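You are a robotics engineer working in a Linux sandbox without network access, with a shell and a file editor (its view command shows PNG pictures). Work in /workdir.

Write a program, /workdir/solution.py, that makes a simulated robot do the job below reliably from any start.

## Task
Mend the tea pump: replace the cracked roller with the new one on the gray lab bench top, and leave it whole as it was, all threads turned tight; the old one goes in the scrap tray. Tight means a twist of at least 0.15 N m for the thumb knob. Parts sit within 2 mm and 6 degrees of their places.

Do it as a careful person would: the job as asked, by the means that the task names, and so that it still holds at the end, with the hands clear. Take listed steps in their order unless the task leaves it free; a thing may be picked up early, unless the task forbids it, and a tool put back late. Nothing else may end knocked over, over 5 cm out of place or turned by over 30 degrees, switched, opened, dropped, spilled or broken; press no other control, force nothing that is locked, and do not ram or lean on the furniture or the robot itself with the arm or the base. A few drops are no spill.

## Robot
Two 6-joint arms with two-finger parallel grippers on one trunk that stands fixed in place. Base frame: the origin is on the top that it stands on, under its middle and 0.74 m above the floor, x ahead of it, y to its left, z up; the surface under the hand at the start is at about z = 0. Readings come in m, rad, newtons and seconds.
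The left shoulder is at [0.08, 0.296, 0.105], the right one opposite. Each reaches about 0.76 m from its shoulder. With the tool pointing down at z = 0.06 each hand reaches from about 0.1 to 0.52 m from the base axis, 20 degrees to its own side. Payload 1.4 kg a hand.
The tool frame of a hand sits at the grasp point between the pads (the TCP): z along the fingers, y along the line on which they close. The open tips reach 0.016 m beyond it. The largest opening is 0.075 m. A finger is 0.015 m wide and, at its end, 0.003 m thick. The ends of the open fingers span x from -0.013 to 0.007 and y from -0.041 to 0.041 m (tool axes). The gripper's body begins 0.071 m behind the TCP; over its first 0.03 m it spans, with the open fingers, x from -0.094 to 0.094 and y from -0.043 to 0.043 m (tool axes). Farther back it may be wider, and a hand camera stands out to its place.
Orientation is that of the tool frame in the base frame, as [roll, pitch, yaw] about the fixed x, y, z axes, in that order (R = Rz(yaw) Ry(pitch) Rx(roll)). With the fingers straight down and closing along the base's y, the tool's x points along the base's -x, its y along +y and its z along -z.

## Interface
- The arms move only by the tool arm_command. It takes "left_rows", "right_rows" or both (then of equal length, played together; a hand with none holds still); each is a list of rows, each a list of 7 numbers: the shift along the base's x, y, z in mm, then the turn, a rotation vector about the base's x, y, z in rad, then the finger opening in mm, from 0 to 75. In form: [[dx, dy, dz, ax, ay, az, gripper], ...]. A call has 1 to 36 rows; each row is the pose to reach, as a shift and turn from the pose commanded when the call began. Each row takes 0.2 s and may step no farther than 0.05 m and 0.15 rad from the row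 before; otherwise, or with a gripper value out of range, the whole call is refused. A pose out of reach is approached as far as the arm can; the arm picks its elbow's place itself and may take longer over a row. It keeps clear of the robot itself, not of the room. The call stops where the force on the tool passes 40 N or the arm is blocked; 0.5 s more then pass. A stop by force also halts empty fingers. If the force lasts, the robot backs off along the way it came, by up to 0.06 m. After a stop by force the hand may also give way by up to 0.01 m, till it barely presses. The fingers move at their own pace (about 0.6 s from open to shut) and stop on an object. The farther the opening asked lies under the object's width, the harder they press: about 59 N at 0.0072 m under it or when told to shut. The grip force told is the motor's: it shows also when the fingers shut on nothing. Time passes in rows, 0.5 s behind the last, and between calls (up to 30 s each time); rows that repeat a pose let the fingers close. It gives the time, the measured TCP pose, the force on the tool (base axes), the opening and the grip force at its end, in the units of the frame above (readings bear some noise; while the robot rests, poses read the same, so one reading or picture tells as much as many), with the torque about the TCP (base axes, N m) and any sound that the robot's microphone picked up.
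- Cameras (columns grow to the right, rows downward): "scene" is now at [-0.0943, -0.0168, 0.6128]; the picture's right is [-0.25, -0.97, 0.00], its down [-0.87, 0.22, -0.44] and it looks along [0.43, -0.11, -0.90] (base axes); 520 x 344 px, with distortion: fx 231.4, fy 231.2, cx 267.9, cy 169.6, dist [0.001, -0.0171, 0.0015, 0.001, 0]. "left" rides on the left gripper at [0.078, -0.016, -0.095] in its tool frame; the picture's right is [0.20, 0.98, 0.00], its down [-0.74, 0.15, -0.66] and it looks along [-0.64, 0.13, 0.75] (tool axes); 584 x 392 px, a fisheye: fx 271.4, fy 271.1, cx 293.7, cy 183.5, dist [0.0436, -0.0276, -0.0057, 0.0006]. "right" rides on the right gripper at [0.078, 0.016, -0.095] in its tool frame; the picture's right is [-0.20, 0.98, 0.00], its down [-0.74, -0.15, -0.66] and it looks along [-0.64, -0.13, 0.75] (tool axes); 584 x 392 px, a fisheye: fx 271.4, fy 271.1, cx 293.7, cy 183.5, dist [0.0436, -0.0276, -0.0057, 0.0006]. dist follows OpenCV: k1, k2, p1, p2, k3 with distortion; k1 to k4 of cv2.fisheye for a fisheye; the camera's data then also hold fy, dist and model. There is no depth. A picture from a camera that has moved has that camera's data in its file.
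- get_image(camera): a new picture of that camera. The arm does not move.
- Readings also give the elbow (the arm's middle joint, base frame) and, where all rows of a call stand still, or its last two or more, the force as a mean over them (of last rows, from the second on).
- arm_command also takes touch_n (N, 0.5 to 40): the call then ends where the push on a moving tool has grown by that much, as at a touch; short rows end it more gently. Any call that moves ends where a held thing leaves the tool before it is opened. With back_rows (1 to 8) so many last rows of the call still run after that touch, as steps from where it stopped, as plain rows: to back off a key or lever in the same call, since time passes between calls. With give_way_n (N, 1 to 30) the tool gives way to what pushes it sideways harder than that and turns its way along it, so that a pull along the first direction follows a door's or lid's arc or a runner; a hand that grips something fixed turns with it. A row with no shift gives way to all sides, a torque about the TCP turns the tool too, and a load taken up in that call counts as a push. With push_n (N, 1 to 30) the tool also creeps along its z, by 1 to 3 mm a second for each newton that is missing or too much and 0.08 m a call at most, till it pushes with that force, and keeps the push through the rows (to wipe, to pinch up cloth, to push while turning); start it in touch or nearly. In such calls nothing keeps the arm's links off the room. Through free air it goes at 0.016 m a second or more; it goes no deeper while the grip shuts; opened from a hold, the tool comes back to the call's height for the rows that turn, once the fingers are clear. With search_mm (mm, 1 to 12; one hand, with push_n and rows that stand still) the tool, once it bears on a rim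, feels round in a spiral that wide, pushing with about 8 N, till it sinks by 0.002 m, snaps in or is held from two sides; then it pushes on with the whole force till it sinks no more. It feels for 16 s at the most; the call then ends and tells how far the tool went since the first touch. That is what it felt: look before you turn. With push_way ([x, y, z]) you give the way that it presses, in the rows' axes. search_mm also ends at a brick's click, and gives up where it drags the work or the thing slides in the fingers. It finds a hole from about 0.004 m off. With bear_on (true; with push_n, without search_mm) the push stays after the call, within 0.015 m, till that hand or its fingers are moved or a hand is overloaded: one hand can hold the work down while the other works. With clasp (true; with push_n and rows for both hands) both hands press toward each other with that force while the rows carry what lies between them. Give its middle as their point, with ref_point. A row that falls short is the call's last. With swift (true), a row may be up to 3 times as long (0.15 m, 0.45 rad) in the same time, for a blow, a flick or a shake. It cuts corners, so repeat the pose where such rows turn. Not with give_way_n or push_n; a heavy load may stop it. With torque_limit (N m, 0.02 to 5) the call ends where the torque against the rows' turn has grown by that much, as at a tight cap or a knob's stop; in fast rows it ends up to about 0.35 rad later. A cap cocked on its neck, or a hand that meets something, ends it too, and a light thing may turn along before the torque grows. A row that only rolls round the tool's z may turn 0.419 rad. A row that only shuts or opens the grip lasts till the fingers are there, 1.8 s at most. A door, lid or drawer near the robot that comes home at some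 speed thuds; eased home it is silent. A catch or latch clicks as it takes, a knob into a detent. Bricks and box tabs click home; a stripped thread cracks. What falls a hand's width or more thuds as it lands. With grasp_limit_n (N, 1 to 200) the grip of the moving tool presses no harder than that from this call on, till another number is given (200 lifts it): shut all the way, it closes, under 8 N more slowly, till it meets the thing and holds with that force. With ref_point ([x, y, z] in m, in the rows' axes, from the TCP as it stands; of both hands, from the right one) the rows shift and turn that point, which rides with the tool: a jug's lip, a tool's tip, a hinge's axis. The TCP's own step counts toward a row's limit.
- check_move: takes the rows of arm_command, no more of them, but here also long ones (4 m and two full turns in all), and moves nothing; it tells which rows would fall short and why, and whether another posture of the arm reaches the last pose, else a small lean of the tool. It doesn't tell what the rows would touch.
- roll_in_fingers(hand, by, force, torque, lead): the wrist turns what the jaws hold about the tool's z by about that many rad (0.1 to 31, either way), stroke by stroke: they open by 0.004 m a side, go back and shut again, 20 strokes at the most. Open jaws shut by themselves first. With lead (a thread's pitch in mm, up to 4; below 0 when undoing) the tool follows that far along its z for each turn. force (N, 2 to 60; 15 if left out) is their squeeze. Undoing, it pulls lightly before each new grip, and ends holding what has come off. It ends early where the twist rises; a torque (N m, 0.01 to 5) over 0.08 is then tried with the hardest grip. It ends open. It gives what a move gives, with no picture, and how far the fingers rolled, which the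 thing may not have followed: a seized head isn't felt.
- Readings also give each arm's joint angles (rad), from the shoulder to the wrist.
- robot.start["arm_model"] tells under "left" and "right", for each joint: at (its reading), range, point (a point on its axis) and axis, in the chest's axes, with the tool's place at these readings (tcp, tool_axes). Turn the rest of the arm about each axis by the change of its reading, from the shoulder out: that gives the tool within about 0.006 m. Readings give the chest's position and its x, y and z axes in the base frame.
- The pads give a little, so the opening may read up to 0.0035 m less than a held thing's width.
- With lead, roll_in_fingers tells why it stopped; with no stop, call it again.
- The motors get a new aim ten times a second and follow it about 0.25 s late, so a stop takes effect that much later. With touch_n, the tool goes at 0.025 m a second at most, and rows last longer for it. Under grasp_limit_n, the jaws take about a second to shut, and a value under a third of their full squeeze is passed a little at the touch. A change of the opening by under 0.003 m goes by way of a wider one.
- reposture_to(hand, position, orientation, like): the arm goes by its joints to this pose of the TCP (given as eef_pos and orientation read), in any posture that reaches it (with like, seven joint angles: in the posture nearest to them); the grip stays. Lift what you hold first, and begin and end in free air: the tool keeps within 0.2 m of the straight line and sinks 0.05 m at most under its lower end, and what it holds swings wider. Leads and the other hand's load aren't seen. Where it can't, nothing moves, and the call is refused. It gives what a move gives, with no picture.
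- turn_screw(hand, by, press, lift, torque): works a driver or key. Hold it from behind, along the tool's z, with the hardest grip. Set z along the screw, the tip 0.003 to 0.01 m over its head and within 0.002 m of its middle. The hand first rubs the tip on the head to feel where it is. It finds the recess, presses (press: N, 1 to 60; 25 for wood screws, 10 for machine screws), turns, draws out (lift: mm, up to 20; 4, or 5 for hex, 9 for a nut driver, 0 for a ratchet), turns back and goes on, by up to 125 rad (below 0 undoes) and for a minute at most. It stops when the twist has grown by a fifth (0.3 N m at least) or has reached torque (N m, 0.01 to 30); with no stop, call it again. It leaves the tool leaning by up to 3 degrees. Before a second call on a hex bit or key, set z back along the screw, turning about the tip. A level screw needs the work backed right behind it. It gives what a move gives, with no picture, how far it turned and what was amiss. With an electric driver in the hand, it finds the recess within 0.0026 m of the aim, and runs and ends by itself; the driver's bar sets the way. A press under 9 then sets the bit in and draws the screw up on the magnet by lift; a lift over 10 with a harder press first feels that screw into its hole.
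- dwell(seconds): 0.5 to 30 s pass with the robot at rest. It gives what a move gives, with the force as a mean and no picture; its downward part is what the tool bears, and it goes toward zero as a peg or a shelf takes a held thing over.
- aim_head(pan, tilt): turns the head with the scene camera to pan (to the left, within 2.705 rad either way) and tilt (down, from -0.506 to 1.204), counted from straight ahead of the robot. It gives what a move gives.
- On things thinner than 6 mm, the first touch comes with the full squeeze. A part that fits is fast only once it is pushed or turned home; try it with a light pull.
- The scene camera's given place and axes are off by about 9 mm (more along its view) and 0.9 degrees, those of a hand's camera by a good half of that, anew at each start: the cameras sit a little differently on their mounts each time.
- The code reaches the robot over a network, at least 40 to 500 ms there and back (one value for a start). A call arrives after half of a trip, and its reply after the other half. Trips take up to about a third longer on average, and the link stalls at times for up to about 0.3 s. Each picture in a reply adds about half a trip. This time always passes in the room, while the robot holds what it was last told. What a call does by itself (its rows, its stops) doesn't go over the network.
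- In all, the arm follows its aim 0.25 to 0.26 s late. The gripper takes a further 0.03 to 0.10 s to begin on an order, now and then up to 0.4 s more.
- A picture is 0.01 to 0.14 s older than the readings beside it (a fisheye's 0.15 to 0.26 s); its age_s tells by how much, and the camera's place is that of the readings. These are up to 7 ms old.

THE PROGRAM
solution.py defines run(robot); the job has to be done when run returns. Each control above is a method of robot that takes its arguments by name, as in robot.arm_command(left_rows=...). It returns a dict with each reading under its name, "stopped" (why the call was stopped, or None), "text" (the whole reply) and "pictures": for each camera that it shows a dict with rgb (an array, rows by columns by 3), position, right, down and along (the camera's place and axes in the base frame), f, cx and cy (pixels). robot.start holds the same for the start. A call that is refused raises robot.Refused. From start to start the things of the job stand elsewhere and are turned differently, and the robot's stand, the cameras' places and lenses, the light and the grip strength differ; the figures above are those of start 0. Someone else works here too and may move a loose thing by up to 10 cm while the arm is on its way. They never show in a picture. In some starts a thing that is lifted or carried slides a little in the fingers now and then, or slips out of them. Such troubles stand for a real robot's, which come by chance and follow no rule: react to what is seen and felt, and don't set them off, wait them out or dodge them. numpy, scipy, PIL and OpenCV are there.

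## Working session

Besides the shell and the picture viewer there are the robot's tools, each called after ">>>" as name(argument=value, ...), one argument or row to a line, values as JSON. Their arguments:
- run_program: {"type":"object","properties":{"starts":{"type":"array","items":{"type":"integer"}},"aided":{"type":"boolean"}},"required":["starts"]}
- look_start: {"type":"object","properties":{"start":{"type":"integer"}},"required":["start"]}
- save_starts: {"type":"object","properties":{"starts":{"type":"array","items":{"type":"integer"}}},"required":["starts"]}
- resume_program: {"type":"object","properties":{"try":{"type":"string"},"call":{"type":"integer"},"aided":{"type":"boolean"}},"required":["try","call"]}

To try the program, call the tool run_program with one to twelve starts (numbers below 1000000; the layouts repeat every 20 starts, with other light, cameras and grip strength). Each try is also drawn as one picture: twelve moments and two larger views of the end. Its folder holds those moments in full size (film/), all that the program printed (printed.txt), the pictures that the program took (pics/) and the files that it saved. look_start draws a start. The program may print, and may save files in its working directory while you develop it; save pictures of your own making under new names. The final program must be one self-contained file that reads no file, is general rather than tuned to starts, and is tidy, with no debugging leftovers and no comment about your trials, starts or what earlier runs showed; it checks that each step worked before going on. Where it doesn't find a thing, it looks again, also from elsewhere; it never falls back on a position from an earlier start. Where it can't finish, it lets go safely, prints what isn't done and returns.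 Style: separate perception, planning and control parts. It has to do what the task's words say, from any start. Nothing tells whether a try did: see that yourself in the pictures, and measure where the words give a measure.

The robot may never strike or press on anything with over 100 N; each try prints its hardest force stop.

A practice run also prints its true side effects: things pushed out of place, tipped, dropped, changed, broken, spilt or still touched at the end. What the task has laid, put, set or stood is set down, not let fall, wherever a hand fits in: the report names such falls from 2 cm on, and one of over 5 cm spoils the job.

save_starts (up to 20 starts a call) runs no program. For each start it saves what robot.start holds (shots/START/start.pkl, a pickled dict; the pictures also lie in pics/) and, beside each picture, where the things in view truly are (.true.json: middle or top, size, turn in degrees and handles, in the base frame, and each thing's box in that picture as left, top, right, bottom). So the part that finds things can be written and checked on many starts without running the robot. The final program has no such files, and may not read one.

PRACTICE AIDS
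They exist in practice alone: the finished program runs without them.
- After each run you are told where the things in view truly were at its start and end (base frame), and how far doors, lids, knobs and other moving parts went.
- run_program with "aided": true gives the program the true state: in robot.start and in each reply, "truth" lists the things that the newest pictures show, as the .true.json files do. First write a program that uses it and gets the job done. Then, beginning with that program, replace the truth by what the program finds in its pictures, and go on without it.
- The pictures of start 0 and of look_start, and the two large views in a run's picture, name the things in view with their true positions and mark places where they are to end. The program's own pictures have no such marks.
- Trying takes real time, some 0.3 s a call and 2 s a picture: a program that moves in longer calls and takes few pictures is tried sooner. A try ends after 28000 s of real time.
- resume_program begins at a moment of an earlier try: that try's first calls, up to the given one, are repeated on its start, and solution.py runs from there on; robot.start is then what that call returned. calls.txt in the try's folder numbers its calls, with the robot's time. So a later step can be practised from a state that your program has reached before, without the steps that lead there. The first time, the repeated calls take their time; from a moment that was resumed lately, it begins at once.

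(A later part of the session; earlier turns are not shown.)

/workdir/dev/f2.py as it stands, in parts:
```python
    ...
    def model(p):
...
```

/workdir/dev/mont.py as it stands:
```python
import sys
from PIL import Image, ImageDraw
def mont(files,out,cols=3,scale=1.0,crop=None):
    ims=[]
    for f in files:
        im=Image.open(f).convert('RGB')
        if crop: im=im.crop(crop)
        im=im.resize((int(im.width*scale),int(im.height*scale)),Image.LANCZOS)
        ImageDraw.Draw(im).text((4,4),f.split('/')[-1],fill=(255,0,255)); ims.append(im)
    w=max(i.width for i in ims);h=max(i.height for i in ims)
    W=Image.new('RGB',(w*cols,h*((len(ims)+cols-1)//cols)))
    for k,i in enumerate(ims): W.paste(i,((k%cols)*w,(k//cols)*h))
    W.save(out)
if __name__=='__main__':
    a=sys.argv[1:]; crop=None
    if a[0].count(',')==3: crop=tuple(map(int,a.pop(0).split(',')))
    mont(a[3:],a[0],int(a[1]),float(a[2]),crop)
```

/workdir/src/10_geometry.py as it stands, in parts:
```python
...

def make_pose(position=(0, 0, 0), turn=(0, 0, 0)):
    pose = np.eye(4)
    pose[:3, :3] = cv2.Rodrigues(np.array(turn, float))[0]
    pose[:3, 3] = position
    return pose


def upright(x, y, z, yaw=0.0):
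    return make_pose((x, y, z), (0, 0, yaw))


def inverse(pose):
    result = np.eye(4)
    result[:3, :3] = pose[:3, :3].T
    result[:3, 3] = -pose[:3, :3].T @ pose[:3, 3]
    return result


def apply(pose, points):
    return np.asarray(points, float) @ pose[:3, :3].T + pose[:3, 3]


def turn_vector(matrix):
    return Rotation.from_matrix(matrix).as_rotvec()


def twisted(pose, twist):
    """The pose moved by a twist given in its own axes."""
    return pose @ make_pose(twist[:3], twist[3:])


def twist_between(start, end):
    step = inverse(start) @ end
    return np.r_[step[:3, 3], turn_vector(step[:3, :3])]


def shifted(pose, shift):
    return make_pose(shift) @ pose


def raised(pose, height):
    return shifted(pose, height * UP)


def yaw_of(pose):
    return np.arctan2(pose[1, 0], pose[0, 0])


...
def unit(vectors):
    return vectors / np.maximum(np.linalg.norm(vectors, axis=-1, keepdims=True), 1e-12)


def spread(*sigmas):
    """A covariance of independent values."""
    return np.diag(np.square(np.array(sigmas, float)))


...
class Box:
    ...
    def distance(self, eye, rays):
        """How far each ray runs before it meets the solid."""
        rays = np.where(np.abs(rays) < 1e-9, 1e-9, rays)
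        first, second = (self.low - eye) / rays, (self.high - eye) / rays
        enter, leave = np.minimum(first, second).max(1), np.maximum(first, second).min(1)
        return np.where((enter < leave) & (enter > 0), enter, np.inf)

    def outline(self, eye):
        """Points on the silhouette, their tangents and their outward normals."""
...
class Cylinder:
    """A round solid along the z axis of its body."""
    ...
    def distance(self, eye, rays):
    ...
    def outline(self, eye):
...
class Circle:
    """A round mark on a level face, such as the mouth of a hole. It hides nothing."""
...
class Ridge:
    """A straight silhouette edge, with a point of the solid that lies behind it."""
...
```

```bash
cd /workdir; cat > src/20_catalogue.py <<'E'


# ======================================================================================
# The pump and the hand. The world's origin is on the bench under the pump's shaft, x runs
# toward its hose wall, y along its bridge. A part's origin is the middle of its underside.
# ======================================================================================

@dataclass
class Body:
    solids: list
    pose: np.ndarray


STUDS = [(0.0, 56.0), (0.0, -56.0)]
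PINS = [(19 * np.cos(angle), 19 * np.sin(angle)) for angle in (np.pi, np.pi / 3, -np.pi / 3)]

PUMP = Body([
    Box("wood", (-59.7, -84.7, 10.69), (75.1, 84.7, 10.7)),
    Box("wood", (-38, -65, 10), (54, 65, 52), traced=False),
    Box("blue", (-45.5, -67.65, 52.3), (61.9, 67.65, 60), bevel=1.25),
    Box("blue", (52.3, -43.8, 54), (62, 43.8, 82), bevel=0.4),
    Cylinder("blue", 43, 58, 73, traced=False),
    Circle("wood", 34.7, 75, arc=(np.pi / 2, 1.5 * np.pi)),
    *[Cylinder("steel", 7, 58, 108, stud, traced=False) for stud in STUDS],
], np.eye(4))

KNOB = [Cylinder("black", 11.93, 3.9, 14, bevel=1.0), Cylinder("black", 7, 0, 4, traced=False), Circle("hole", 2.6, 14)]
BRIDGE = [Box("metal", (-16, -68, 0), (16, 68, 8), bevel=0.3), Circle("hole", 3.85, 8)]
COLLAR = [Cylinder("red", 11, 0, 10.5, bevel=0.5)]
DISC = [Cylinder("yellow", 27, 0, 8, bevel=0.2), *[Circle("hole", 3.1, 8, pin) for pin in PINS]]
ROLLER = [Cylinder("white", 9, 0, 24, bevel=0.5), Circle("hole", 3, 24)]
CRACKED = [Cylinder("brown", 9, 0, 24, bevel=0.5), Circle("hole", 3, 24)]

FINGER_CORNERS = np.array([(-50.26, 2.2, -35.0), (-6.94, -0.25, 13.67), (5.62, 0.4, 16.11),
                           (6.2, 2.79, 14.63), (6.27, 7.51, -12.38), (6.15, 23.53, -50.69)])
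FINGER_PIECES = [
    np.vstack([FINGER_CORNERS[1:5], [(6.2, 0, -12.4), (-30, 1, -12.4), (-30, 7.5, -12.4)]]),
    np.vstack([FINGER_CORNERS[[0, 4, 5]], [(6.2, 0, -12.4), (-30, 1, -12.4), (6, 0, -72), (6, 26, -72), (6, 27, -55),
                                           (-80, 2, -70)]]),
]
PALM = np.array([(x, y, z) for x, z in ((8, -66), (8, -100)) for y in np.linspace(-60, 60, 7)])
TIP_REACH = 15.5


def on_finger(points, sign, opening):
    """Points of one finger, in tool axes."""
    return (np.asarray(points, float) + (0, opening / 2, 0)) * (1, sign, 1)


def finger_outline(opening):
    ridges = []
    for sign in (-1, 1):
        corners, inside = on_finger(FINGER_CORNERS, sign, opening), on_finger((-3, 3, -20), sign, opening)
        for start, end, count in zip(corners, corners[1:], (24, 5, 1, 12, 20)):
            ridges.append(Ridge("black", start, end, inside, count))
    return ridges
E
cat > src/30_perception.py <<'E'


# ======================================================================================
# Perception: pictures and the fitting of outlines
# ======================================================================================

PROFILE_STEP = 0.5
TRIAL_TWISTS = np.vstack([np.zeros(6), np.random.default_rng(0).standard_normal((3000, 6))])


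def ramp(values, low, high):
    return np.clip((values - low) / (high - low), 0, 1)


def sample(image, pixels):
    columns, rows = pixels[..., 0].astype(np.float32), pixels[..., 1].astype(np.float32)
    return cv2.remap(image, columns, rows, cv2.INTER_LINEAR, borderMode=cv2.BORDER_REPLICATE)


class View:
    """One picture with its lens, the camera's pose and how well each pixel matches each colour."""

    def __init__(self, picture):
        self.rgb = np.asarray(picture["rgb"], np.float32)
        self.focal = np.array([picture["f"], picture.get("fy", picture["f"])])
        self.centre = np.array([picture["cx"], picture["cy"]])
        self.fisheye = picture.get("model") == "fisheye"
        self.distortion = np.array(picture.get("dist", np.zeros(5)), float)
        axes = np.array([picture["right"], picture["down"], picture["along"]]).T
        self.pose = make_pose(np.array(picture["position"]) * 1000, turn_vector(axes))
        self.usable = np.zeros(self.rgb.shape[:2], np.uint8)
        self.usable[3:-3, 3:-3] = 1
        if self.fisheye:
            rows, columns = np.indices(self.usable.shape)
            self.usable[np.hypot(columns - self.centre[0], rows - self.centre[1]) > 1.04 * self.focal[0]] = 0
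        self._classify_colours()

    def _classify_colours(self):
        """Colours are judged against the gray bench, which takes out cast and exposure."""
        logs = np.log(cv2.GaussianBlur(self.rgb, (0, 0), 0.8) + 8)
        bright = logs[::3, ::3].reshape(-1, 3)
        bright = bright[bright.max(1) < np.log(255)]
        bright = bright[bright[:, 1] > np.percentile(bright[:, 1], 90) - 0.6]
        tints = bright - bright[:, 1:2]
        cast = np.median(tints, 0)
        for _ in range(3):
            gap = np.abs(tints - cast).max(1)
            gray = gap <= max(0.05, np.percentile(gap, 20))
            cast = np.median(tints[gray], 0)
        logs = logs - cast
        self.light = logs.mean(2) - np.median(bright[gray, 1])
        self.warmth, self.redness = logs[..., 0] - logs[..., 2], logs[..., 0] - logs[..., 1]
        self.colours = {
            "blue": ramp(-self.warmth, 0.15, 0.5),
            "wood": ramp(self.warmth, 0.12, 0.35),
            "yellow": ramp(self.warmth - 1.5 * self.redness, 0.4, 0.8),
            "red": ramp(2 * self.redness - self.warmth, 0.25, 0.6) * ramp(self.redness, 0.3, 0.6),
            "black": ramp(-self.light, 0.45, 0.85) * ramp(np.abs(self.warmth), 0.45, 0.25),
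        }

    def project(self, points):
        """Pixels of world points."""
        local = apply(inverse(self.pose), points)
        if self.fisheye:
            radius = np.maximum(np.hypot(local[..., 0], local[..., 1]), 1e-9)
            flat = local[..., :2] * (self._fisheye_radius(np.arctan2(radius, local[..., 2])) / radius)[..., None]
        else:
            k1, k2, p1, p2, k3 = self.distortion
            x, y = np.moveaxis(np.clip(local[..., :2] / np.maximum(local[..., 2:], 1e-3), -1.4, 1.4), -1, 0)
            square = x * x + y * y
            gain = 1 + square * (k1 + square * (k2 + square * k3))
            flat = np.stack([x * gain + 2 * p1 * x * y + p2 * (square + 2 * x * x),
                             y * gain + 2 * p2 * x * y + p1 * (square + 2 * y * y)], -1)
        return flat * self.focal + self.centre

    def _fisheye_radius(self, angle):
        return angle * np.polyval(np.r_[self.distortion[3::-1], 1], np.minimum(angle, 1.3) ** 2)

    def sees(self, points):
        return sample(self.usable, self.project(np.atleast_2d(points))[None])[0] > 0

    def hide(self, points, margin):
        """Marks the convex hull of world points as hidden."""
        hull = cv2.convexHull(np.round(self.project(points)).astype(np.int32))
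        cv2.fillConvexPoly(self.usable, hull, 0)
        cv2.polylines(self.usable, [hull], True, 0, 2 * margin + 1)

    def hide_hand(self, tool, opening):
        for sign, piece in itertools.product((-1, 1), FINGER_PIECES):
            self.hide(apply(tool, on_finger(piece, sign, opening)), 2)
        self.hide(apply(tool, PALM), 4)


@dataclass
class Edges:
    """The visible outline of a body: points in its own axes, and how they lie in the picture."""

    points: np.ndarray
    pixels: np.ndarray
    normals: np.ndarray
    colours: np.ndarray
    index: np.ndarray


@dataclass
class Fit:
    pose: np.ndarray
    covariance: np.ndarray
    matched: int = 0
    traced: int = 0

    @property
    def support(self):
        return self.matched / max(self.traced, 1)


def trace(view, body, others):
    """The outline points of a body that are in sight and border on another colour."""
    eye = apply(inverse(body.pose), view.pose[:3, 3])
    outlines = [(number, solid.outline(eye)) for number, solid in enumerate(body.solids) if solid.traced]
    points, tangents, outward = (np.concatenate([outline[k] for _, outline in outlines]) for k in range(3))
    owner = np.concatenate([np.full(len(outline[0]), number) for number, outline in outlines])
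    colours = np.array([solid.colour for each in (body, *others) for solid in each.solids] + ["bench"])
    depth = np.linalg.norm(points - eye, axis=1)
    keep = np.ones(len(points), bool)
    for side in (-2.0, 0.0, 2.5):
        rays = unit(points + outward * (side * depth / view.focal[0])[:, None] - eye)
        hits = []
        for each in (body, *others):
            into = inverse(each.pose) @ body.pose
            hits += [solid.distance(apply(into, eye), rays @ into[:3, :3].T) for solid in each.solids]
        hits = np.array(hits + [np.full(len(points), 1e5)])
        hits[owner, np.arange(len(points))] = np.inf
        keep &= hits.min(0) > depth - 1 - 1.5 * abs(side)
    behind = colours[hits.argmin(0)]
    keep &= (behind != colours[owner]) & (behind != "steel") & view.sees(apply(body.pose, points))
    pixels = view.project(apply(body.pose, points))
    along = unit(view.project(apply(body.pose, points + 0.1 * tangents)) - pixels)
    normals = np.c_[-along[:, 1], along[:, 0]]
    normals *= np.sign((normals * (view.project(apply(body.pose, points + 0.1 * outward)) - pixels)).sum(1))[:, None]
    return Edges(points[keep], pixels[keep], normals[keep], colours[owner][keep], np.nonzero(keep)[0])


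def edge_profiles(view, edges, steps):
    """Across each outline point: the picture's gradient, and how much it looks like that edge."""
    pixels = edges.pixels[:, None] + steps[None, :, None] * edges.normals[:, None]
    along = edges.normals[:, None, ::-1] * (1, -1)
    rgb = sum(sample(view.rgb, pixels + side * along) for side in (-1, 0, 1)) / 3
    slope = ndimage.gaussian_filter1d(rgb, 0.7 / PROFILE_STEP, axis=1, order=1) / PROFILE_STEP
    gradient = np.linalg.norm(slope, axis=2)
    score = gradient / (gradient + 3 + 0.06 * rgb.mean(2))
    for colour in set(edges.colours) & set(view.colours):
        rows = edges.colours == colour
        match = sample(view.colours[colour], pixels[rows])
        fall = -ndimage.gaussian_filter1d(match, 1.5 / PROFILE_STEP, axis=1, order=1) / PROFILE_STEP
        score[rows] *= ramp(fall, 0.01, 0.1)
    return gradient, score * sample(view.usable, pixels)


def edge_jacobian(view, pose, edges):
    """Pixels that each outline point moves outward for a unit of each twist of the body."""
    columns = []
    for twist in np.diag([0.01] * 3 + [1e-4] * 3):
        moved = view.project(apply(twisted(pose, twist), edges.points))
        columns.append(((moved - edges.pixels) * edges.normals).sum(1) / twist.sum())
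    return np.array(columns).T


def best_trial(score, jacobian, covariance, reach):
    """Of many twists drawn from the covariance, the one that puts most outline points on edges."""
    trials = TRIAL_TWISTS @ np.linalg.cholesky(covariance).T
    trials *= min(1.3, reach / 2.5 / np.std(trials[:200] @ jacobian.T))
    smooth = ndimage.gaussian_filter1d(score, reach / 12 / PROFILE_STEP, axis=1)
    smooth[:, [0, -1]] = 0
    places = np.clip(np.round((trials @ jacobian.T + reach) / PROFILE_STEP).astype(int), 0, score.shape[1] - 1)
    return trials[smooth[np.arange(len(jacobian)), places].sum(1).argmax()]


def fit_outline(view, body, covariance, others=(), reaches=(12, 5, 4), start=None):
    """Moves a body, within the covariance of its twist, till its outline lies on the picture's edges."""
    prior = np.linalg.inv(covariance)
    result = Fit(body.pose if start is None else start, covariance)
    for reach in reaches:
        edges = trace(view, Body(body.solids, result.pose), others)
        if len(edges.points) < 8:
            return Fit(body.pose, covariance)
        steps = np.arange(-reach, reach + 0.01, PROFILE_STEP)
        gradient, score = edge_profiles(view, edges, steps)
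        jacobian = edge_jacobian(view, result.pose, edges)
        twist = best_trial(score, jacobian, covariance, reach) if reach > 8 else np.zeros(6)
        left, middle, right = gradient[:, :-2], gradient[:, 1:-1], gradient[:, 2:]
        peaks = score[:, 1:-1] * ((middle >= right) & (middle > left))
        places = steps[1:-1] + PROFILE_STEP * np.clip(
            0.5 * (left - right) / np.minimum(left - 2 * middle + right, -1e-6), -1, 1)
        rows, pull = np.arange(len(jacobian)), prior @ twist_between(result.pose, body.pose)
        for width in np.geomspace(reach / 4, max(reach / 12, 0.7), 6):
            gaps = (places - (jacobian @ twist)[:, None]) / width
            chosen = (peaks * np.exp(-gaps ** 2 / 4.5)).argmax(1)
            weights = peaks[rows, chosen] / (1 + gaps[rows, chosen] ** 2) ** 2
            information = (jacobian.T * weights) @ jacobian + prior
            twist = np.linalg.solve(information, (jacobian.T * weights) @ places[rows, chosen] + pull)
        result = Fit(twisted(result.pose, twist), np.linalg.inv(information), int((weights > 0.15).sum()), len(rows))
        result.debug = (edges, weights, places[rows, chosen] - jacobian @ twist, peaks[rows, chosen])  #DEV
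    DEV.fit(view, body, result)  #DEV
    return result
E
cat > src/40_kinematics.py <<'E'


# ======================================================================================
# Perception: where a hand truly is
# ======================================================================================

JOINTS = [0, 1, 3, 4, 5, 6]


def tool_down(position, yaw):
    """A tool pose with the fingers straight down and the hand's camera looking toward the yaw."""
    return upright(*position, yaw) @ np.diag([-1.0, 1.0, -1.0, 1.0])


class ArmModel:
    """An arm's kinematics, with a Kalman filter for the errors of its readings.

    The errors are: a twist of the whole arm about the pump (6) and about its own foot (6), the
    zeros of the joints (6), the sag of two wrist joints (2) and a twist of the tool (6).
    """

    PRIOR = spread(*[12, 12, 1, 0.1 * DEG, 0.1 * DEG, 2 * DEG], *[4] * 3, *[DEG] * 3, *[1.2 * DEG] * 3,
                   *[2.2 * DEG] * 3, 0.01 * DEG, 0.01 * DEG, *[0.5] * 3, *[0.25 * DEG] * 3)
    PLAY = spread(*[0.5] * 3, *[0.15 * DEG] * 3)

    def __init__(self, description, chest):
        self.zero = np.array(description["at"])[JOINTS]
        self.low, self.high = (np.array(description["range"])[JOINTS] + (0.006, -0.006)).T
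        self.points = np.array(description["point"])[JOINTS] * 1000 + chest
        self.axes = unit(np.array(description["axis"], float)[JOINTS])
        self.tool_at_zero = make_pose(np.array(description["tcp"]) * 1000 + chest,
                                      turn_vector(np.array(description["tool_axes"]).T))
        self.base = np.eye(4)
        self.errors, self.covariance = np.zeros(len(self.PRIOR)), self.PRIOR

    def chain(self, joints):
        """The tool's pose in the base frame, and a point and the axis of each joint."""
        link, points, axes = np.eye(4), [], []
        for point, axis, angle in zip(self.points, self.axes, joints - self.zero):
            step = make_pose(point, axis * angle)
            step[:3, 3] -= step[:3, :3] @ point
            link = link @ step
            points.append(link[:3, :3] @ point + link[:3, 3])
            axes.append(link[:3, :3] @ axis)
        return link @ self.tool_at_zero, np.array(points), np.array(axes)

    def read_pose(self, joints):
        return self.chain(joints)[0]

    def true_pose(self, joints, errors=None):
        errors = self.errors if errors is None else errors
        tool, points, axes = self.chain(joints)
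        lever = apply(tool, (-40, 0, -100)) - points[3:5]
        angles = joints + errors[12:18]
        angles[3:5] += errors[18:20] * (lever[:, 0] * axes[3:5, 1] - lever[:, 1] * axes[3:5, 0])
        foot = twisted(make_pose(self.points[0]), errors[6:12]) @ make_pose(-self.points[0])
        return twisted(twisted(np.eye(4), errors[:6]) @ self.base @ foot @ self.read_pose(angles), errors[20:])

    def _approach(self, forward, frame, goal, joints, limited=True):
        """Newton steps toward a pose. At a joint's limit the place is kept and the tool leans."""
        weights = np.array([1.0] * 3 + [8.0] * 3)
        for _ in range(20):
            pose = forward(joints)
            miss = np.r_[frame.T @ (goal[:3, 3] - pose[:3, 3]), frame.T @ turn_vector(goal[:3, :3] @ pose[:3, :3].T)]
            tool, points, axes = self.chain(joints)
            jacobian = np.c_[np.cross(axes, tool[:3, 3] - points), axes].T * weights[:, None]
            step = np.linalg.lstsq(jacobian, miss * weights, rcond=1e-6)[0]
            if limited:
                allowed = np.clip(joints + step, self.low, self.high) - joints
                free = np.abs(allowed - step) < 1e-9
                if not free.all():
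                    step = np.where(free, 0, allowed)
                    step[free] = np.linalg.lstsq(jacobian[:, free], miss * weights - jacobian @ step, rcond=1e-6)[0]
                    step = np.clip(joints + step, self.low, self.high) - joints
            joints = joints + step / max(1, np.abs(step).max() / 0.4)
            if np.abs(step).max() < 1e-4:
                break
        return joints

    def joints_of_reading(self, pose, rough_joints):
        return self._approach(self.read_pose, np.eye(3), pose, rough_joints, limited=False)

    def foot(self):
        return apply(self.base, self.points[0])

    def bearing(self, position):
        """The direction in which the arm reaches out to a place."""
        offset = np.asarray(position)[:2] - self.foot()[:2]
        return np.arctan2(offset[1], offset[0])

    def solve(self, goal):
        """Joint readings at which the tool truly is at the goal, or as near as it gets."""
        bearing = self.bearing(apply(goal, (-44, 0, -130)))
        swing, roll = bearing - yaw_of(self.base), wrap(yaw_of(goal) + np.pi - bearing)
        guess = np.array([swing * np.sign(self.axes[0, 2]), 0.3, 1.6, 1.24, np.pi / 2, roll * np.sign(self.axes[5, 2])])
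        return self._approach(self.true_pose, self.base[:3, :3], goal, np.clip(guess, self.low, self.high))

    def shortfall(self, goal):
        """By how many mm and rad the tool misses a pose."""
        twist = twist_between(goal, self.true_pose(self.solve(goal)))
        return np.linalg.norm(twist[:3]), np.linalg.norm(twist[3:])

    def _sensitivity(self, joints, errors):
        """How the world seems to move, seen from the hand, with each error."""
        pose = self.true_pose(joints, errors)
        steps = np.sqrt(np.diag(self.PRIOR)) * 1e-3
        return np.array([twist_between(np.eye(4), pose @ inverse(self.true_pose(joints, errors + step)))
                         for step in np.diag(steps)]).T / steps

    def uncertainty(self, joints, play=1.0):
        sensitivity = self._sensitivity(joints, self.errors)
        at_tool = sensitivity[:, -6:]
        return sensitivity @ self.covariance @ sensitivity.T + play ** 2 * at_tool @ self.PLAY @ at_tool.T

    def learn(self, joints, tool, noise):
        """Takes in a sighting of the tool's true pose."""
        errors = self.errors
        for _ in range(3):
            sensitivity = self._sensitivity(joints, errors)
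            at_tool = sensitivity[:, -6:]
            total = sensitivity @ self.covariance @ sensitivity.T + at_tool @ self.PLAY @ at_tool.T + noise
            gain = self.covariance @ sensitivity.T @ np.linalg.inv(total)
            surprise = twist_between(np.eye(4), self.true_pose(joints, errors) @ inverse(tool))
            errors = self.errors + gain @ (surprise + sensitivity @ (errors - self.errors))
        self.errors, self.covariance = errors, self.covariance - gain @ total @ gain.T
E
cat > src/60_hand.py <<'E'


# ======================================================================================
# Control: one hand
# ======================================================================================

MAX_ROWS = 36


class Failure(Exception):
    """A step that did not work."""


class Link:
    """The robot and its newest readings."""

    def __init__(self, robot):
        self.robot, self.readings = robot, dict(robot.start)

    def call(self, control, **arguments):
        reply = getattr(self.robot, control)(**arguments)
        self.readings.update(reply)
        return reply

    def view(self, camera):
        return View(self.call("get_image", camera=camera)["pictures"][camera])


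class Hand:
    """Moves one hand in true world poses and keeps its calibration up to date."""

    def __init__(self, link, side):
        self.link, self.side = link, side
        start = link.readings
        self.model = ArmModel(start["arm_model"][side], np.array(start["chest position"]) * 1000)
        self.given_mount = inverse(self.reading()) @ View(start["pictures"][side]).pose
        self.mount = self.given_mount
        self.correction = np.eye(4)
        self.grip = 75.0

    def value(self, name):
        return np.array(self.link.readings[f"{self.side}_{name}"], float)

    def reading(self):
        return make_pose(self.value("eef_pos") * 1000, Rotation.from_euler("xyz", self.value("orientation")).as_rotvec())

    def opening(self):
        return 1000 * float(self.value("gripper_width"))

    def joints(self, reading=None):
        return self.model.joints_of_reading(self.reading() if reading is None else reading,
                                            self.value("joint angles")[JOINTS])

    def pose(self):
        """Where the tool truly is."""
        return self.model.true_pose(self.joints()) @ self.correction

    def calibrate_camera(self, view):
        """Finds how the camera sits on the hand from the outline of the fingers."""
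        view.pose = self.given_mount
        fit = fit_outline(view, Body(finger_outline(self.opening()), np.eye(4)), spread(5, 4, 6, *[0.35 * DEG] * 3),
                          reaches=(40, 20, 12, 6, 4, 4))
        if fit.support > 0.7:
            self.mount = inverse(fit.pose) @ self.given_mount
        return fit.support > 0.7

    def look(self, standing, held=None, pressing=False):
        """Takes a picture and places it in the world by the pump, where that is in sight."""
        view = self.link.view(self.side)
        joints = self.joints(view.pose @ inverse(self.given_mount))
        tool = self.model.true_pose(joints)
        view.pose = tool @ self.mount
        view.hide_hand(tool, self.opening())
        if held is not None:
            view.hide(apply(tool, held), 4)
        prior = self.model.uncertainty(joints, play=6.0 if pressing else 1.0)
        rough = np.trace(prior[3:, 3:]) > DEG ** 2
        fit = fit_outline(view, PUMP, prior, standing, (44, 24, 12, 5, 4) if rough else (10, 5, 4))
        view.anchored = fit.matched >= 40 and fit.support > 0.5
        if view.anchored:
            tool = inverse(fit.pose) @ tool
            view.pose = tool @ self.mount
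            if not pressing:
                self.model.learn(joints, tool, 4 * fit.covariance)
        self.correction = inverse(self.model.true_pose(joints)) @ tool
        DEV.say('look', self.side, fit.matched, fit.traced, 'innov', DEV.tw(fit.pose @ tool, tool), 'corr', DEV.tw(np.eye(4), self.correction))  #DEV
        return view

    def play(self, poses, grips=None, **options):
        """Runs the tool through true poses, one a row. Tells why the call was stopped, if it was."""
        grips = [self.grip] * len(poses) if grips is None else grips
        aims = [self.model.read_pose(self.model.solve(pose @ inverse(self.correction))) for pose in poses]
        origin = self.reading()
        for first in range(0, len(aims), MAX_ROWS):
            batch = aims[first:first + MAX_ROWS]
            rows = [[*(aim[:3, 3] - origin[:3, 3]), *turn_vector(aim[:3, :3] @ origin[:3, :3].T), grip]
                    for aim, grip in zip(batch, grips[first:])]
            stopped = self.send(rows, **options)
            if stopped:
                return stopped
            origin = batch[-1]
        return None

    def send(self, rows, **options):
        self.grip = rows[-1][6]
        rows = [[float(value) for value in row] for row in rows]
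        return self.link.call("arm_command", **{f"{self.side}_rows": rows}, **options)["stopped"]

    def move(self, *goals, step=30.0, rest=1, grip=None, **options):
        """Moves in straight lines through the goals, by at most step mm a row."""
        poses = [self.pose()]
        for goal in goals:
            poses += between(poses[-1], goal, step)
        poses = poses[1:] + poses[-1:] * rest
        return self.play(poses, None if grip is None else [grip] * len(poses), **options)

    def set_grip(self, opening, **options):
        self.send([[0] * 6 + [opening]] * 2, **options)


def between(start, goal, step, turn_step=0.11):
    """Poses along the straight way to the goal, the start left out."""
    shift, turn = goal[:3, 3] - start[:3, 3], turn_vector(start[:3, :3].T @ goal[:3, :3])
    count = int(max(1, np.ceil(np.linalg.norm(shift) / step), np.ceil(np.linalg.norm(turn) / turn_step)))
    return [shifted(start @ make_pose(turn=share * turn), share * shift) for share in np.linspace(0, 1, count + 1)[1:]]
E
cat > dev/devtools.py <<'E'
import numpy as np, cv2, os, pickle, sys
from scipy.spatial.transform import Rotation
np.set_printoptions(suppress=True,linewidth=170,precision=2)
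class Dev:
    def __init__(s): s.calls=0; s.pics=0; s.on=False; s.log=[]; s.n=0; s.quiet=False; s.t=0
    def tw(s,a,b):
        d=np.linalg.inv(a)@b; return np.r_[d[:3,3],np.degrees(Rotation.from_matrix(d[:3,:3]).as_rotvec())].round(2)
    def say(s,*a):
        if not s.quiet: print(f'[{s.calls}]',*[round(float(x),2) if isinstance(x,(float,np.floating)) else x for x in a])
    def fit(s,view,body,res):
        if not hasattr(view,'fits'): view.fits=[]; view.call=s.calls
        view.fits.append((res.debug[0].pixels,res.debug[1]))
        if s.on:
            os.makedirs('ov',exist_ok=True); cv2.imwrite(f'ov/{view.call:04d}.jpg',s.draw(view)[...,::-1],[1,92])
    def draw(s,view,crop=None,z=2):
        crop=crop or (0,0,view.rgb.shape[1],view.rgb.shape[0])
        im=cv2.resize(view.rgb[crop[1]:crop[3],crop[0]:crop[2]].astype(np.uint8),None,fx=z,fy=z,interpolation=cv2.INTER_CUBIC)
        for px,ws in getattr(view,'fits',[]):
            for u,w in zip(px,ws):
                p=((u+0.5-crop[:2])*z-0.5); cv2.circle(im,(int(round(p[0])),int(round(p[1]))),1,(0,255,0) if w>0.15 else (255,0,255),-1)
        return im
    def keep(s,name,obj):
        if s.on: os.makedirs('st',exist_ok=True); pickle.dump(obj,open(f'st/{s.calls:04d}_{name}.pkl','wb'))
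    def wrap(s,robot):
        s.on=True; s.calls=0; s.log=[]
        class W:
            start=robot.start; Refused=robot.Refused
            def __getattr__(self,n):
                if n.startswith('__'): raise AttributeError(n)
                def f(**k):
                    r=getattr(robot,n)(**k); s.calls+=1
                    os.makedirs('raw',exist_ok=True)
                    if r.get('pictures'): pickle.dump(r,open(f'raw/{s.calls:04d}.pkl','wb'))
                    else:
                        with open('raw/moves.pkl','ab') as o: pickle.dump((s.calls,n,k,r),o)
                    if r.get('truth'): s.truth=r['truth']
                    extra=[l for l in r['text'].split('\n') if not l.startswith(('time_s','left_','right_','chest','head pan','taken','left joints','right joints'))]
                    if extra: s.say('   TEXT',n,' | '.join(extra))
                    return r
                return f
        return W()
DEV=Dev()
def tile(ims,out,cols=2):
    while len(ims)%cols: ims=ims+[ims[0]*0]
    cv2.imwrite(out,np.vstack([np.hstack(ims[i:i+cols]) for i in range(0,len(ims),cols)])[...,::-1])
E
cat > dev/build.sh <<'E'
#!/bin/bash
# dev library = all sources with the DEV lines
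cd /workdir; (echo "from devtools import DEV"; cat src/*.py) > dev/lib.py
E
chmod +x dev/build.sh; bash dev/build.sh
cat > solution.py <<'E'
import sys; sys.path.insert(0,'/workdir/dev')
from lib import *
def run(robot):
    robot=DEV.wrap(robot); link=Link(robot); say=DEV.say
    P=np.array([t for t in robot.start['truth'] if t['name']=='bearing bridge'][0]['centre'])*1000
    def truth(n): return [((np.array(t['centre'])*1000-[P[0],P[1],0]).round(0),t['yaw'],t['tilt']) for t in DEV.truth if t['name']==n]
    H={s:Hand(link,s) for s in('left','right')}
    for s,h in H.items():
        h.model.base=upright(-P[0],-P[1],0); say(h.calibrate_camera(View(robot.start['pictures'][s])))
    st=[Body(BRIDGE,upright(0,0,108)),Body(DISC,upright(0,0,89))]+[Body(KNOB,upright(*s,116)) for s in STUDS]
    h=H['right']; h.move(tool_down((280-P[0],-280-P[1],165),0))
    for p,yaw in (((-30,-30,180),0.2),((0,-20,175),1.5),((0,-56,160),0.7)):
        h.move(tool_down(p,yaw),rest=3); h.look(st)
    # fine positioning trials
    rng=np.random.default_rng(1)
    for mode in range(3):
        for k in range(5):
            g=tool_down(np.array([0,-56,158])+rng.uniform(-3,3,3),0.7); es=[]
            for it in range(4):
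                if mode==0: h.move(g,rest=1)
                else:
                    q=h.model.solve(g@inverse(h.correction)); o=h.reading(); rows=[]
                    amp=[1,-.8,.6,-.45,.3,-.15,0] if mode==1 else [1,1,-.8,-.8,.6,.6,-.45,-.45,.3,.3,-.15,-.15,0]
                    for a in amp:
                        T=h.model.read_pose(q+a*np.array([1,1,-1,-.8,1,1])*(0.012 if mode==1 else 0.008)); rows.append([*(T[:3,3]-o[:3,3]),*turn_vector(T[:3,:3]@o[:3,:3].T),h.grip])
                    h.send(rows)
                es.append(DEV.tw(g,h.pose())[:3].round(1))
            say(mode,*es)
    g=tool_down((0,-56,120.5+TIP_REACH),0.7)
    h.move(raised(g,14),grip=36); h.look(st); h.move(g,step=5); h.move(g); h.look(st); say('at',DEV.tw(g,h.pose()))
    h.set_grip(0,grasp_limit_n=30); say(h.opening(),h.value('finger_force'),truth('thumb knob')); h.look(st,pressing=True); say('at',DEV.tw(g,h.pose()))
    for k in range(4):
        r=link.call('roll_in_fingers',hand='right',by=-6.3,force=30,lead=-1.0); h.grip=h.opening()
        h.look(st,pressing=True); say(r['time_s'],'at',DEV.tw(g,h.pose()),h.opening(),h.value('finger_force'),truth('thumb knob'))
        if h.opening()<25: break
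E
```

```text
(no output)
```

>>> run_program(
  starts=[0],
  aided=true,
)

```text
start 0: the program ran to its end; ended at 341 s after 80 calls; force stops 0; side effects: pump bridge is still touched; pump nut1 is still touched; picture: runs/005_start0/film.png
truly, at the start (base frame, m): roller middle [0.278, 0.053, 0.012], turned 44.0 degrees; rotor disc middle [0.285, -0.075, 0.093], turned -90.0 degrees; bearing bridge middle [0.285, -0.075, 0.112], turned -90.0 degrees; thumb knob middle [0.285, -0.019, 0.123], turned -90.0 degrees; thumb knob middle [0.285, -0.131, 0.123], turned -90.0 degrees; cracked roller middle [0.266, -0.075, 0.077], turned -90.0 degrees; scrap tray top [0.22, -0.221, 0.004], turned -118.0 degrees; sample cup middle [0.435, -0.383, 0.049], turned -90.0 degrees; cup lid middle [0.33, -0.377, 0.007], turned -90.0 degrees; sample cup middle [0.435, -0.458, 0.049], turned -90.0 degrees; leaflet middle [0.478, 0.043, 0.133], turned -91.0 degrees; cup lid middle [0.243, -0.377, 0.007], turned -90.0 degrees; scrap tray middle [0.22, -0.221, 0.013], turned -118.0 degrees; sample cup middle [0.435, -0.533, 0.049], turned -90.0 degrees; sample cup middle [0.435, -0.608, 0.049], turned -90.0 degrees; tasting board middle [0.285, -0.595, 0.016], turned -90.0 degrees
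truly, at the end (base frame, m): roller middle [0.278, 0.053, 0.012], turned 44.0 degrees; rotor disc middle [0.285, -0.075, 0.093], turned -90.0 degrees; bearing bridge middle [0.285, -0.075, 0.112], turned -90.0 degrees; thumb knob middle [0.285, -0.019, 0.123], turned -90.0 degrees; thumb knob middle [0.285, -0.131, 0.123], turned 131.0 degrees; cracked roller middle [0.266, -0.075, 0.077], turned -90.0 degrees; scrap tray top [0.22, -0.221, 0.004], turned -118.0 degrees; scrap tray middle [0.22, -0.221, 0.013], turned -118.0 degrees; leaflet middle [0.478, 0.043, 0.133], turned -91.0 degrees; cup lid middle [0.243, -0.377, 0.007], turned -90.0 degrees; cup lid middle [0.33, -0.377, 0.007], turned -90.0 degrees; sample cup middle [0.435, -0.383, 0.049], turned -90.0 degrees; sample cup middle [0.435, -0.458, 0.049], turned -90.0 degrees
] [-0.8  0.2 -0.5] [-0.8 -0.4 -0.5]
[19] 0 [-0.5 -0.6  0.6] [ 0.2 -0.2  0.6] [0.6 0.1 0.5] [0.7 0.5 0.1]
[23] 0 [-1.1 -0.1 -1. ] [1.3 0.1 0.3] [0.6 0.2 0.1] [0.2 0.5 0.1]
[27] 0 [ 0.9  0.  -1. ] [ 0.1 -0.1 -0.3] [-1.   0.6  0.7] [-0.9 -0.1  0.7]
[31] 1 [ 0.5 -1.2 -0.6] [0.6 0.4 0.4] [-1.3  0.3 -0.4] [ 0.3 -0.3 -1. ]
[35] 1 [0.8 0.1 0.9] [-0.5  0.8 -0.3] [ 0.8 -0.4 -0.3] [-0.3 -0.2  0.6]
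[39] 1 [ 0.1 -0.7 -0. ] [-0.5 -0.2 -0.1] [0.6 0.8 0.3] [-0.6 -0.2 -0.3]
[43] 1 [ 0.4  0.2 -0.7] [0.7 0.3 0.9] [-0.6  0.2  0.4] [-0.1 -0.1 -0.4]
[47] 1 [-1.  -0.4 -0.9] [ 1.4 -0.2  1.4] [-0.2 -0.2 -0.1] [-0.4 -0.5 -0.7]
[51] 2 [-0.8 -0.1  0.3] [0.9 0.8 0.4] [ 0.2 -0.4  0.3] [1.2 1.2 0.7]
[55] 2 [-0.2 -0.2 -1.5] [ 0.2 -0.6  0.6] [-0.   0.   0.2] [-1.1 -0.8 -0.3]
[59] 2 [ 0.3  0.5 -0.6] [-0.6  0.2  0.1] [0.7 0.3 0.6] [-0.  -1.  -1.1]
[63] 2 [-0.8 -0.1  0.6] [ 0.2  0.4 -0.2] [-0.5  0.2 -0.4] [ 0.8 -0.1 -0.7]
[67] 2 [0.1 0.2 0.9] [-0.2  0.2  1.1] [ 0.   0.7 -1.1] [ 0.2 -1.  -0.8]
[69] look right 257 264 innov [ 0.44 -0.67 -0.    0.05 -0.12  0.11] corr [ 0.23 -0.36  0.01  0.04 -0.06  0.08]
[72] look right 246 254 innov [-0.13 -0.39  0.43  0.07 -0.05  0.06] corr [-0.1  -0.25  0.35  0.05 -0.03  0.05]
[72] at [-0.44  0.38  0.44  0.03 -0.2   0.09]
[73] 22.5 26.7 [(array([  0.,  56., 123.]), -90.0, 0), (array([  0., -56., 123.]), -90.0, 0)]
[74] look right 233 246 innov [ 0.19 -0.14 -0.06  0.04 -0.1  -0.01] corr [ 0.19 -0.14 -0.06  0.04 -0.1  -0.01]
[74] at [-0.15 -0.15  0.01  0.2  -0.54 -0.09]
[75]    TEXT roll_in_fingers fingers rolled: -2.304 | strokes: 4
[76] look right 178 189 innov [-0.65  0.45  0.18  0.25 -0.39 -0.07] corr [-0.65  0.45  0.18  0.25 -0.39 -0.07]
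[76] 214.9 at [   1.13   -0.17    4.38    0.36   -1.17 -111.4 ] 74.8 0.1 [(array([  0.,  56., 123.]), -89.0, 0), (array([  0., -56., 123.]), 38.0, 0)]
[77]    TEXT roll_in_fingers fingers rolled: -0.052 | strokes: 3
[78] look right 172 182 innov [-0.39  0.49  0.12  0.3  -0.32  0.07] corr [-0.39  0.49  0.12  0.3  -0.32  0.07]
[78] 288.4 at [   3.91    2.07    4.22    1.17    0.73 -125.88] 74.8 0.0 [(array([  0.,  56., 123.]), -89.0, 0), (array([  0., -56., 123.]), 38.0, 0)]
[79]    TEXT roll_in_fingers fingers rolled: 0.0 | strokes: 0 | stopped: the grip shut on nothing
[80] look right 208 229 innov [-0.75  0.63 -0.4  -0.07 -0.18 -0.13] corr [-0.75  0.63 -0.4  -0.07 -0.18 -0.13]
[80] 340.4 at [  1.06  18.53   3.76  -0.44  -3.39 -71.16] 0.0 21.0 [(array([  0.,  56., 123.]), -90.0, 0), (array([  0., -56., 123.]), 131.0, 0)]
```

```bash
cd /workdir; cat runs/005*/printed.txt | head -28
```

```text
[0] True
[0] True
[3] look right 233 255 innov [-2.13 -1.    1.33  1.69 -1.32 -3.77] corr [ 0.08  0.06  0.01  0.04 -0.05 -0.03]
[5] look right 229 231 innov [ 0.19 -1.02 -0.04  0.   -0.2   0.03] corr [ 0.22 -0.16  0.   -0.02 -0.11  0.03]
[7] look right 277 281 innov [ 0.65  1.26  0.04 -0.01 -0.06 -0.2 ] corr [ 0.25  0.5  -0.03  0.   -0.08 -0.12]
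[11] 0 [ 0.3 -0.4 -0.8] [ 0.  -0.4  0.5] [0.1 0.1 0.6] [-0.2  0.3 -1.4]
[15] 0 [-0.6  0.6  0.2] [0.  0.2 0.4] [-0.8  0.2 -0.5] [-0.8 -0.4 -0.5]
[19] 0 [-0.5 -0.6  0.6] [ 0.2 -0.2  0.6] [0.6 0.1 0.5] [0.7 0.5 0.1]
[23] 0 [-1.1 -0.1 -1. ] [1.3 0.1 0.3] [0.6 0.2 0.1] [0.2 0.5 0.1]
[27] 0 [ 0.9  0.  -1. ] [ 0.1 -0.1 -0.3] [-1.   0.6  0.7] [-0.9 -0.1  0.7]
[31] 1 [ 0.5 -1.2 -0.6] [0.6 0.4 0.4] [-1.3  0.3 -0.4] [ 0.3 -0.3 -1. ]
[35] 1 [0.8 0.1 0.9] [-0.5  0.8 -0.3] [ 0.8 -0.4 -0.3] [-0.3 -0.2  0.6]
[39] 1 [ 0.1 -0.7 -0. ] [-0.5 -0.2 -0.1] [0.6 0.8 0.3] [-0.6 -0.2 -0.3]
[43] 1 [ 0.4  0.2 -0.7] [0.7 0.3 0.9] [-0.6  0.2  0.4] [-0.1 -0.1 -0.4]
[47] 1 [-1.  -0.4 -0.9] [ 1.4 -0.2  1.4] [-0.2 -0.2 -0.1] [-0.4 -0.5 -0.7]
[51] 2 [-0.8 -0.1  0.3] [0.9 0.8 0.4] [ 0.2 -0.4  0.3] [1.2 1.2 0.7]
[55] 2 [-0.2 -0.2 -1.5] [ 0.2 -0.6  0.6] [-0.   0.   0.2] [-1.1 -0.8 -0.3]
[59] 2 [ 0.3  0.5 -0.6] [-0.6  0.2  0.1] [0.7 0.3 0.6] [-0.  -1.  -1.1]
[63] 2 [-0.8 -0.1  0.6] [ 0.2  0.4 -0.2] [-0.5  0.2 -0.4] [ 0.8 -0.1 -0.7]
[67] 2 [0.1 0.2 0.9] [-0.2  0.2  1.1] [ 0.   0.7 -1.1] [ 0.2 -1.  -0.8]
[69] look right 257 264 innov [ 0.44 -0.67 -0.    0.05 -0.12  0.11] corr [ 0.23 -0.36  0.01  0.04 -0.06  0.08]
[72] look right 246 254 innov [-0.13 -0.39  0.43  0.07 -0.05  0.06] corr [-0.1  -0.25  0.35  0.05 -0.03  0.05]
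[72] at [-0.44  0.38  0.44  0.03 -0.2   0.09]
[73] 22.5 26.7 [(array([  0.,  56., 123.]), -90.0, 0), (array([  0., -56., 123.]), -90.0, 0)]
[74] look right 233 246 innov [ 0.19 -0.14 -0.06  0.04 -0.1  -0.01] corr [ 0.19 -0.14 -0.06  0.04 -0.1  -0.01]
[74] at [-0.15 -0.15  0.01  0.2  -0.54 -0.09]
[75]    TEXT roll_in_fingers fingers rolled: -2.304 | strokes: 4
[76] look right 178 189 innov [-0.65  0.45  0.18  0.25 -0.39 -0.07] corr [-0.65  0.45  0.18  0.25 -0.39 -0.07]
```

```bash
cd /workdir; python3 dev/mont.py v/a.png 2 0.75 runs/005*/ov/00{72,74,76,80}.jpg; python3 - <<'E'
s=open('/workdir/solution.py').read()
i=s.index("    # fine positioning"); j=s.index("    g=tool_down((0,-56,120.5")
s=s[:i]+'''    g=tool_down((0,-56,119+TIP_REACH),0.0)
    h.move(raised(g,16),grip=36); h.look(st); h.move(g,step=5); h.move(g); h.look(st); say('at',DEV.tw(g,h.pose()))
    z=119+TIP_REACH; A=np.pi/2; n=14
    h.set_grip(36,grasp_limit_n=40)
    for k in range(30):
        h.set_grip(0); w=h.opening()
        stop=h.play([tool_down((0,-56,z+0.25*i/n),A*i/n) for i in range(1,n+1)])
        e=DEV.tw(tool_down((0,-56,z+.25),A),h.pose()); f=h.value('contact_force'); tq=h.value('wrist_torque')
        z0=h.pose()[2,3]; p=h.pose(); h.move(raised(p,5),step=3); dz=h.pose()[2,3]-z0; f2=h.value('contact_force')
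        if k%2: link.view('right')
        say(k,link.readings['time_s'],stop,w,e,f,tq,'pull',dz,f2,truth('thumb knob')[1:])
        if dz>3.5: break
        h.send([[0,0,-5,0,0,0,0]]); h.set_grip(34); z+=0.22
        h.move(tool_down((0,-56,z),0)); h.move(tool_down((0,-56,z),0))
    h.move(raised(h.pose(),8),step=3); h.look(st,pressing=True); say(truth('thumb knob'))
    h.move(raised(h.pose(),12),step=3); h.look(st,pressing=True); say(truth('thumb knob'))
'''
open('/workdir/solution.py','w').write(s)
E
```

```text
(no output)
```

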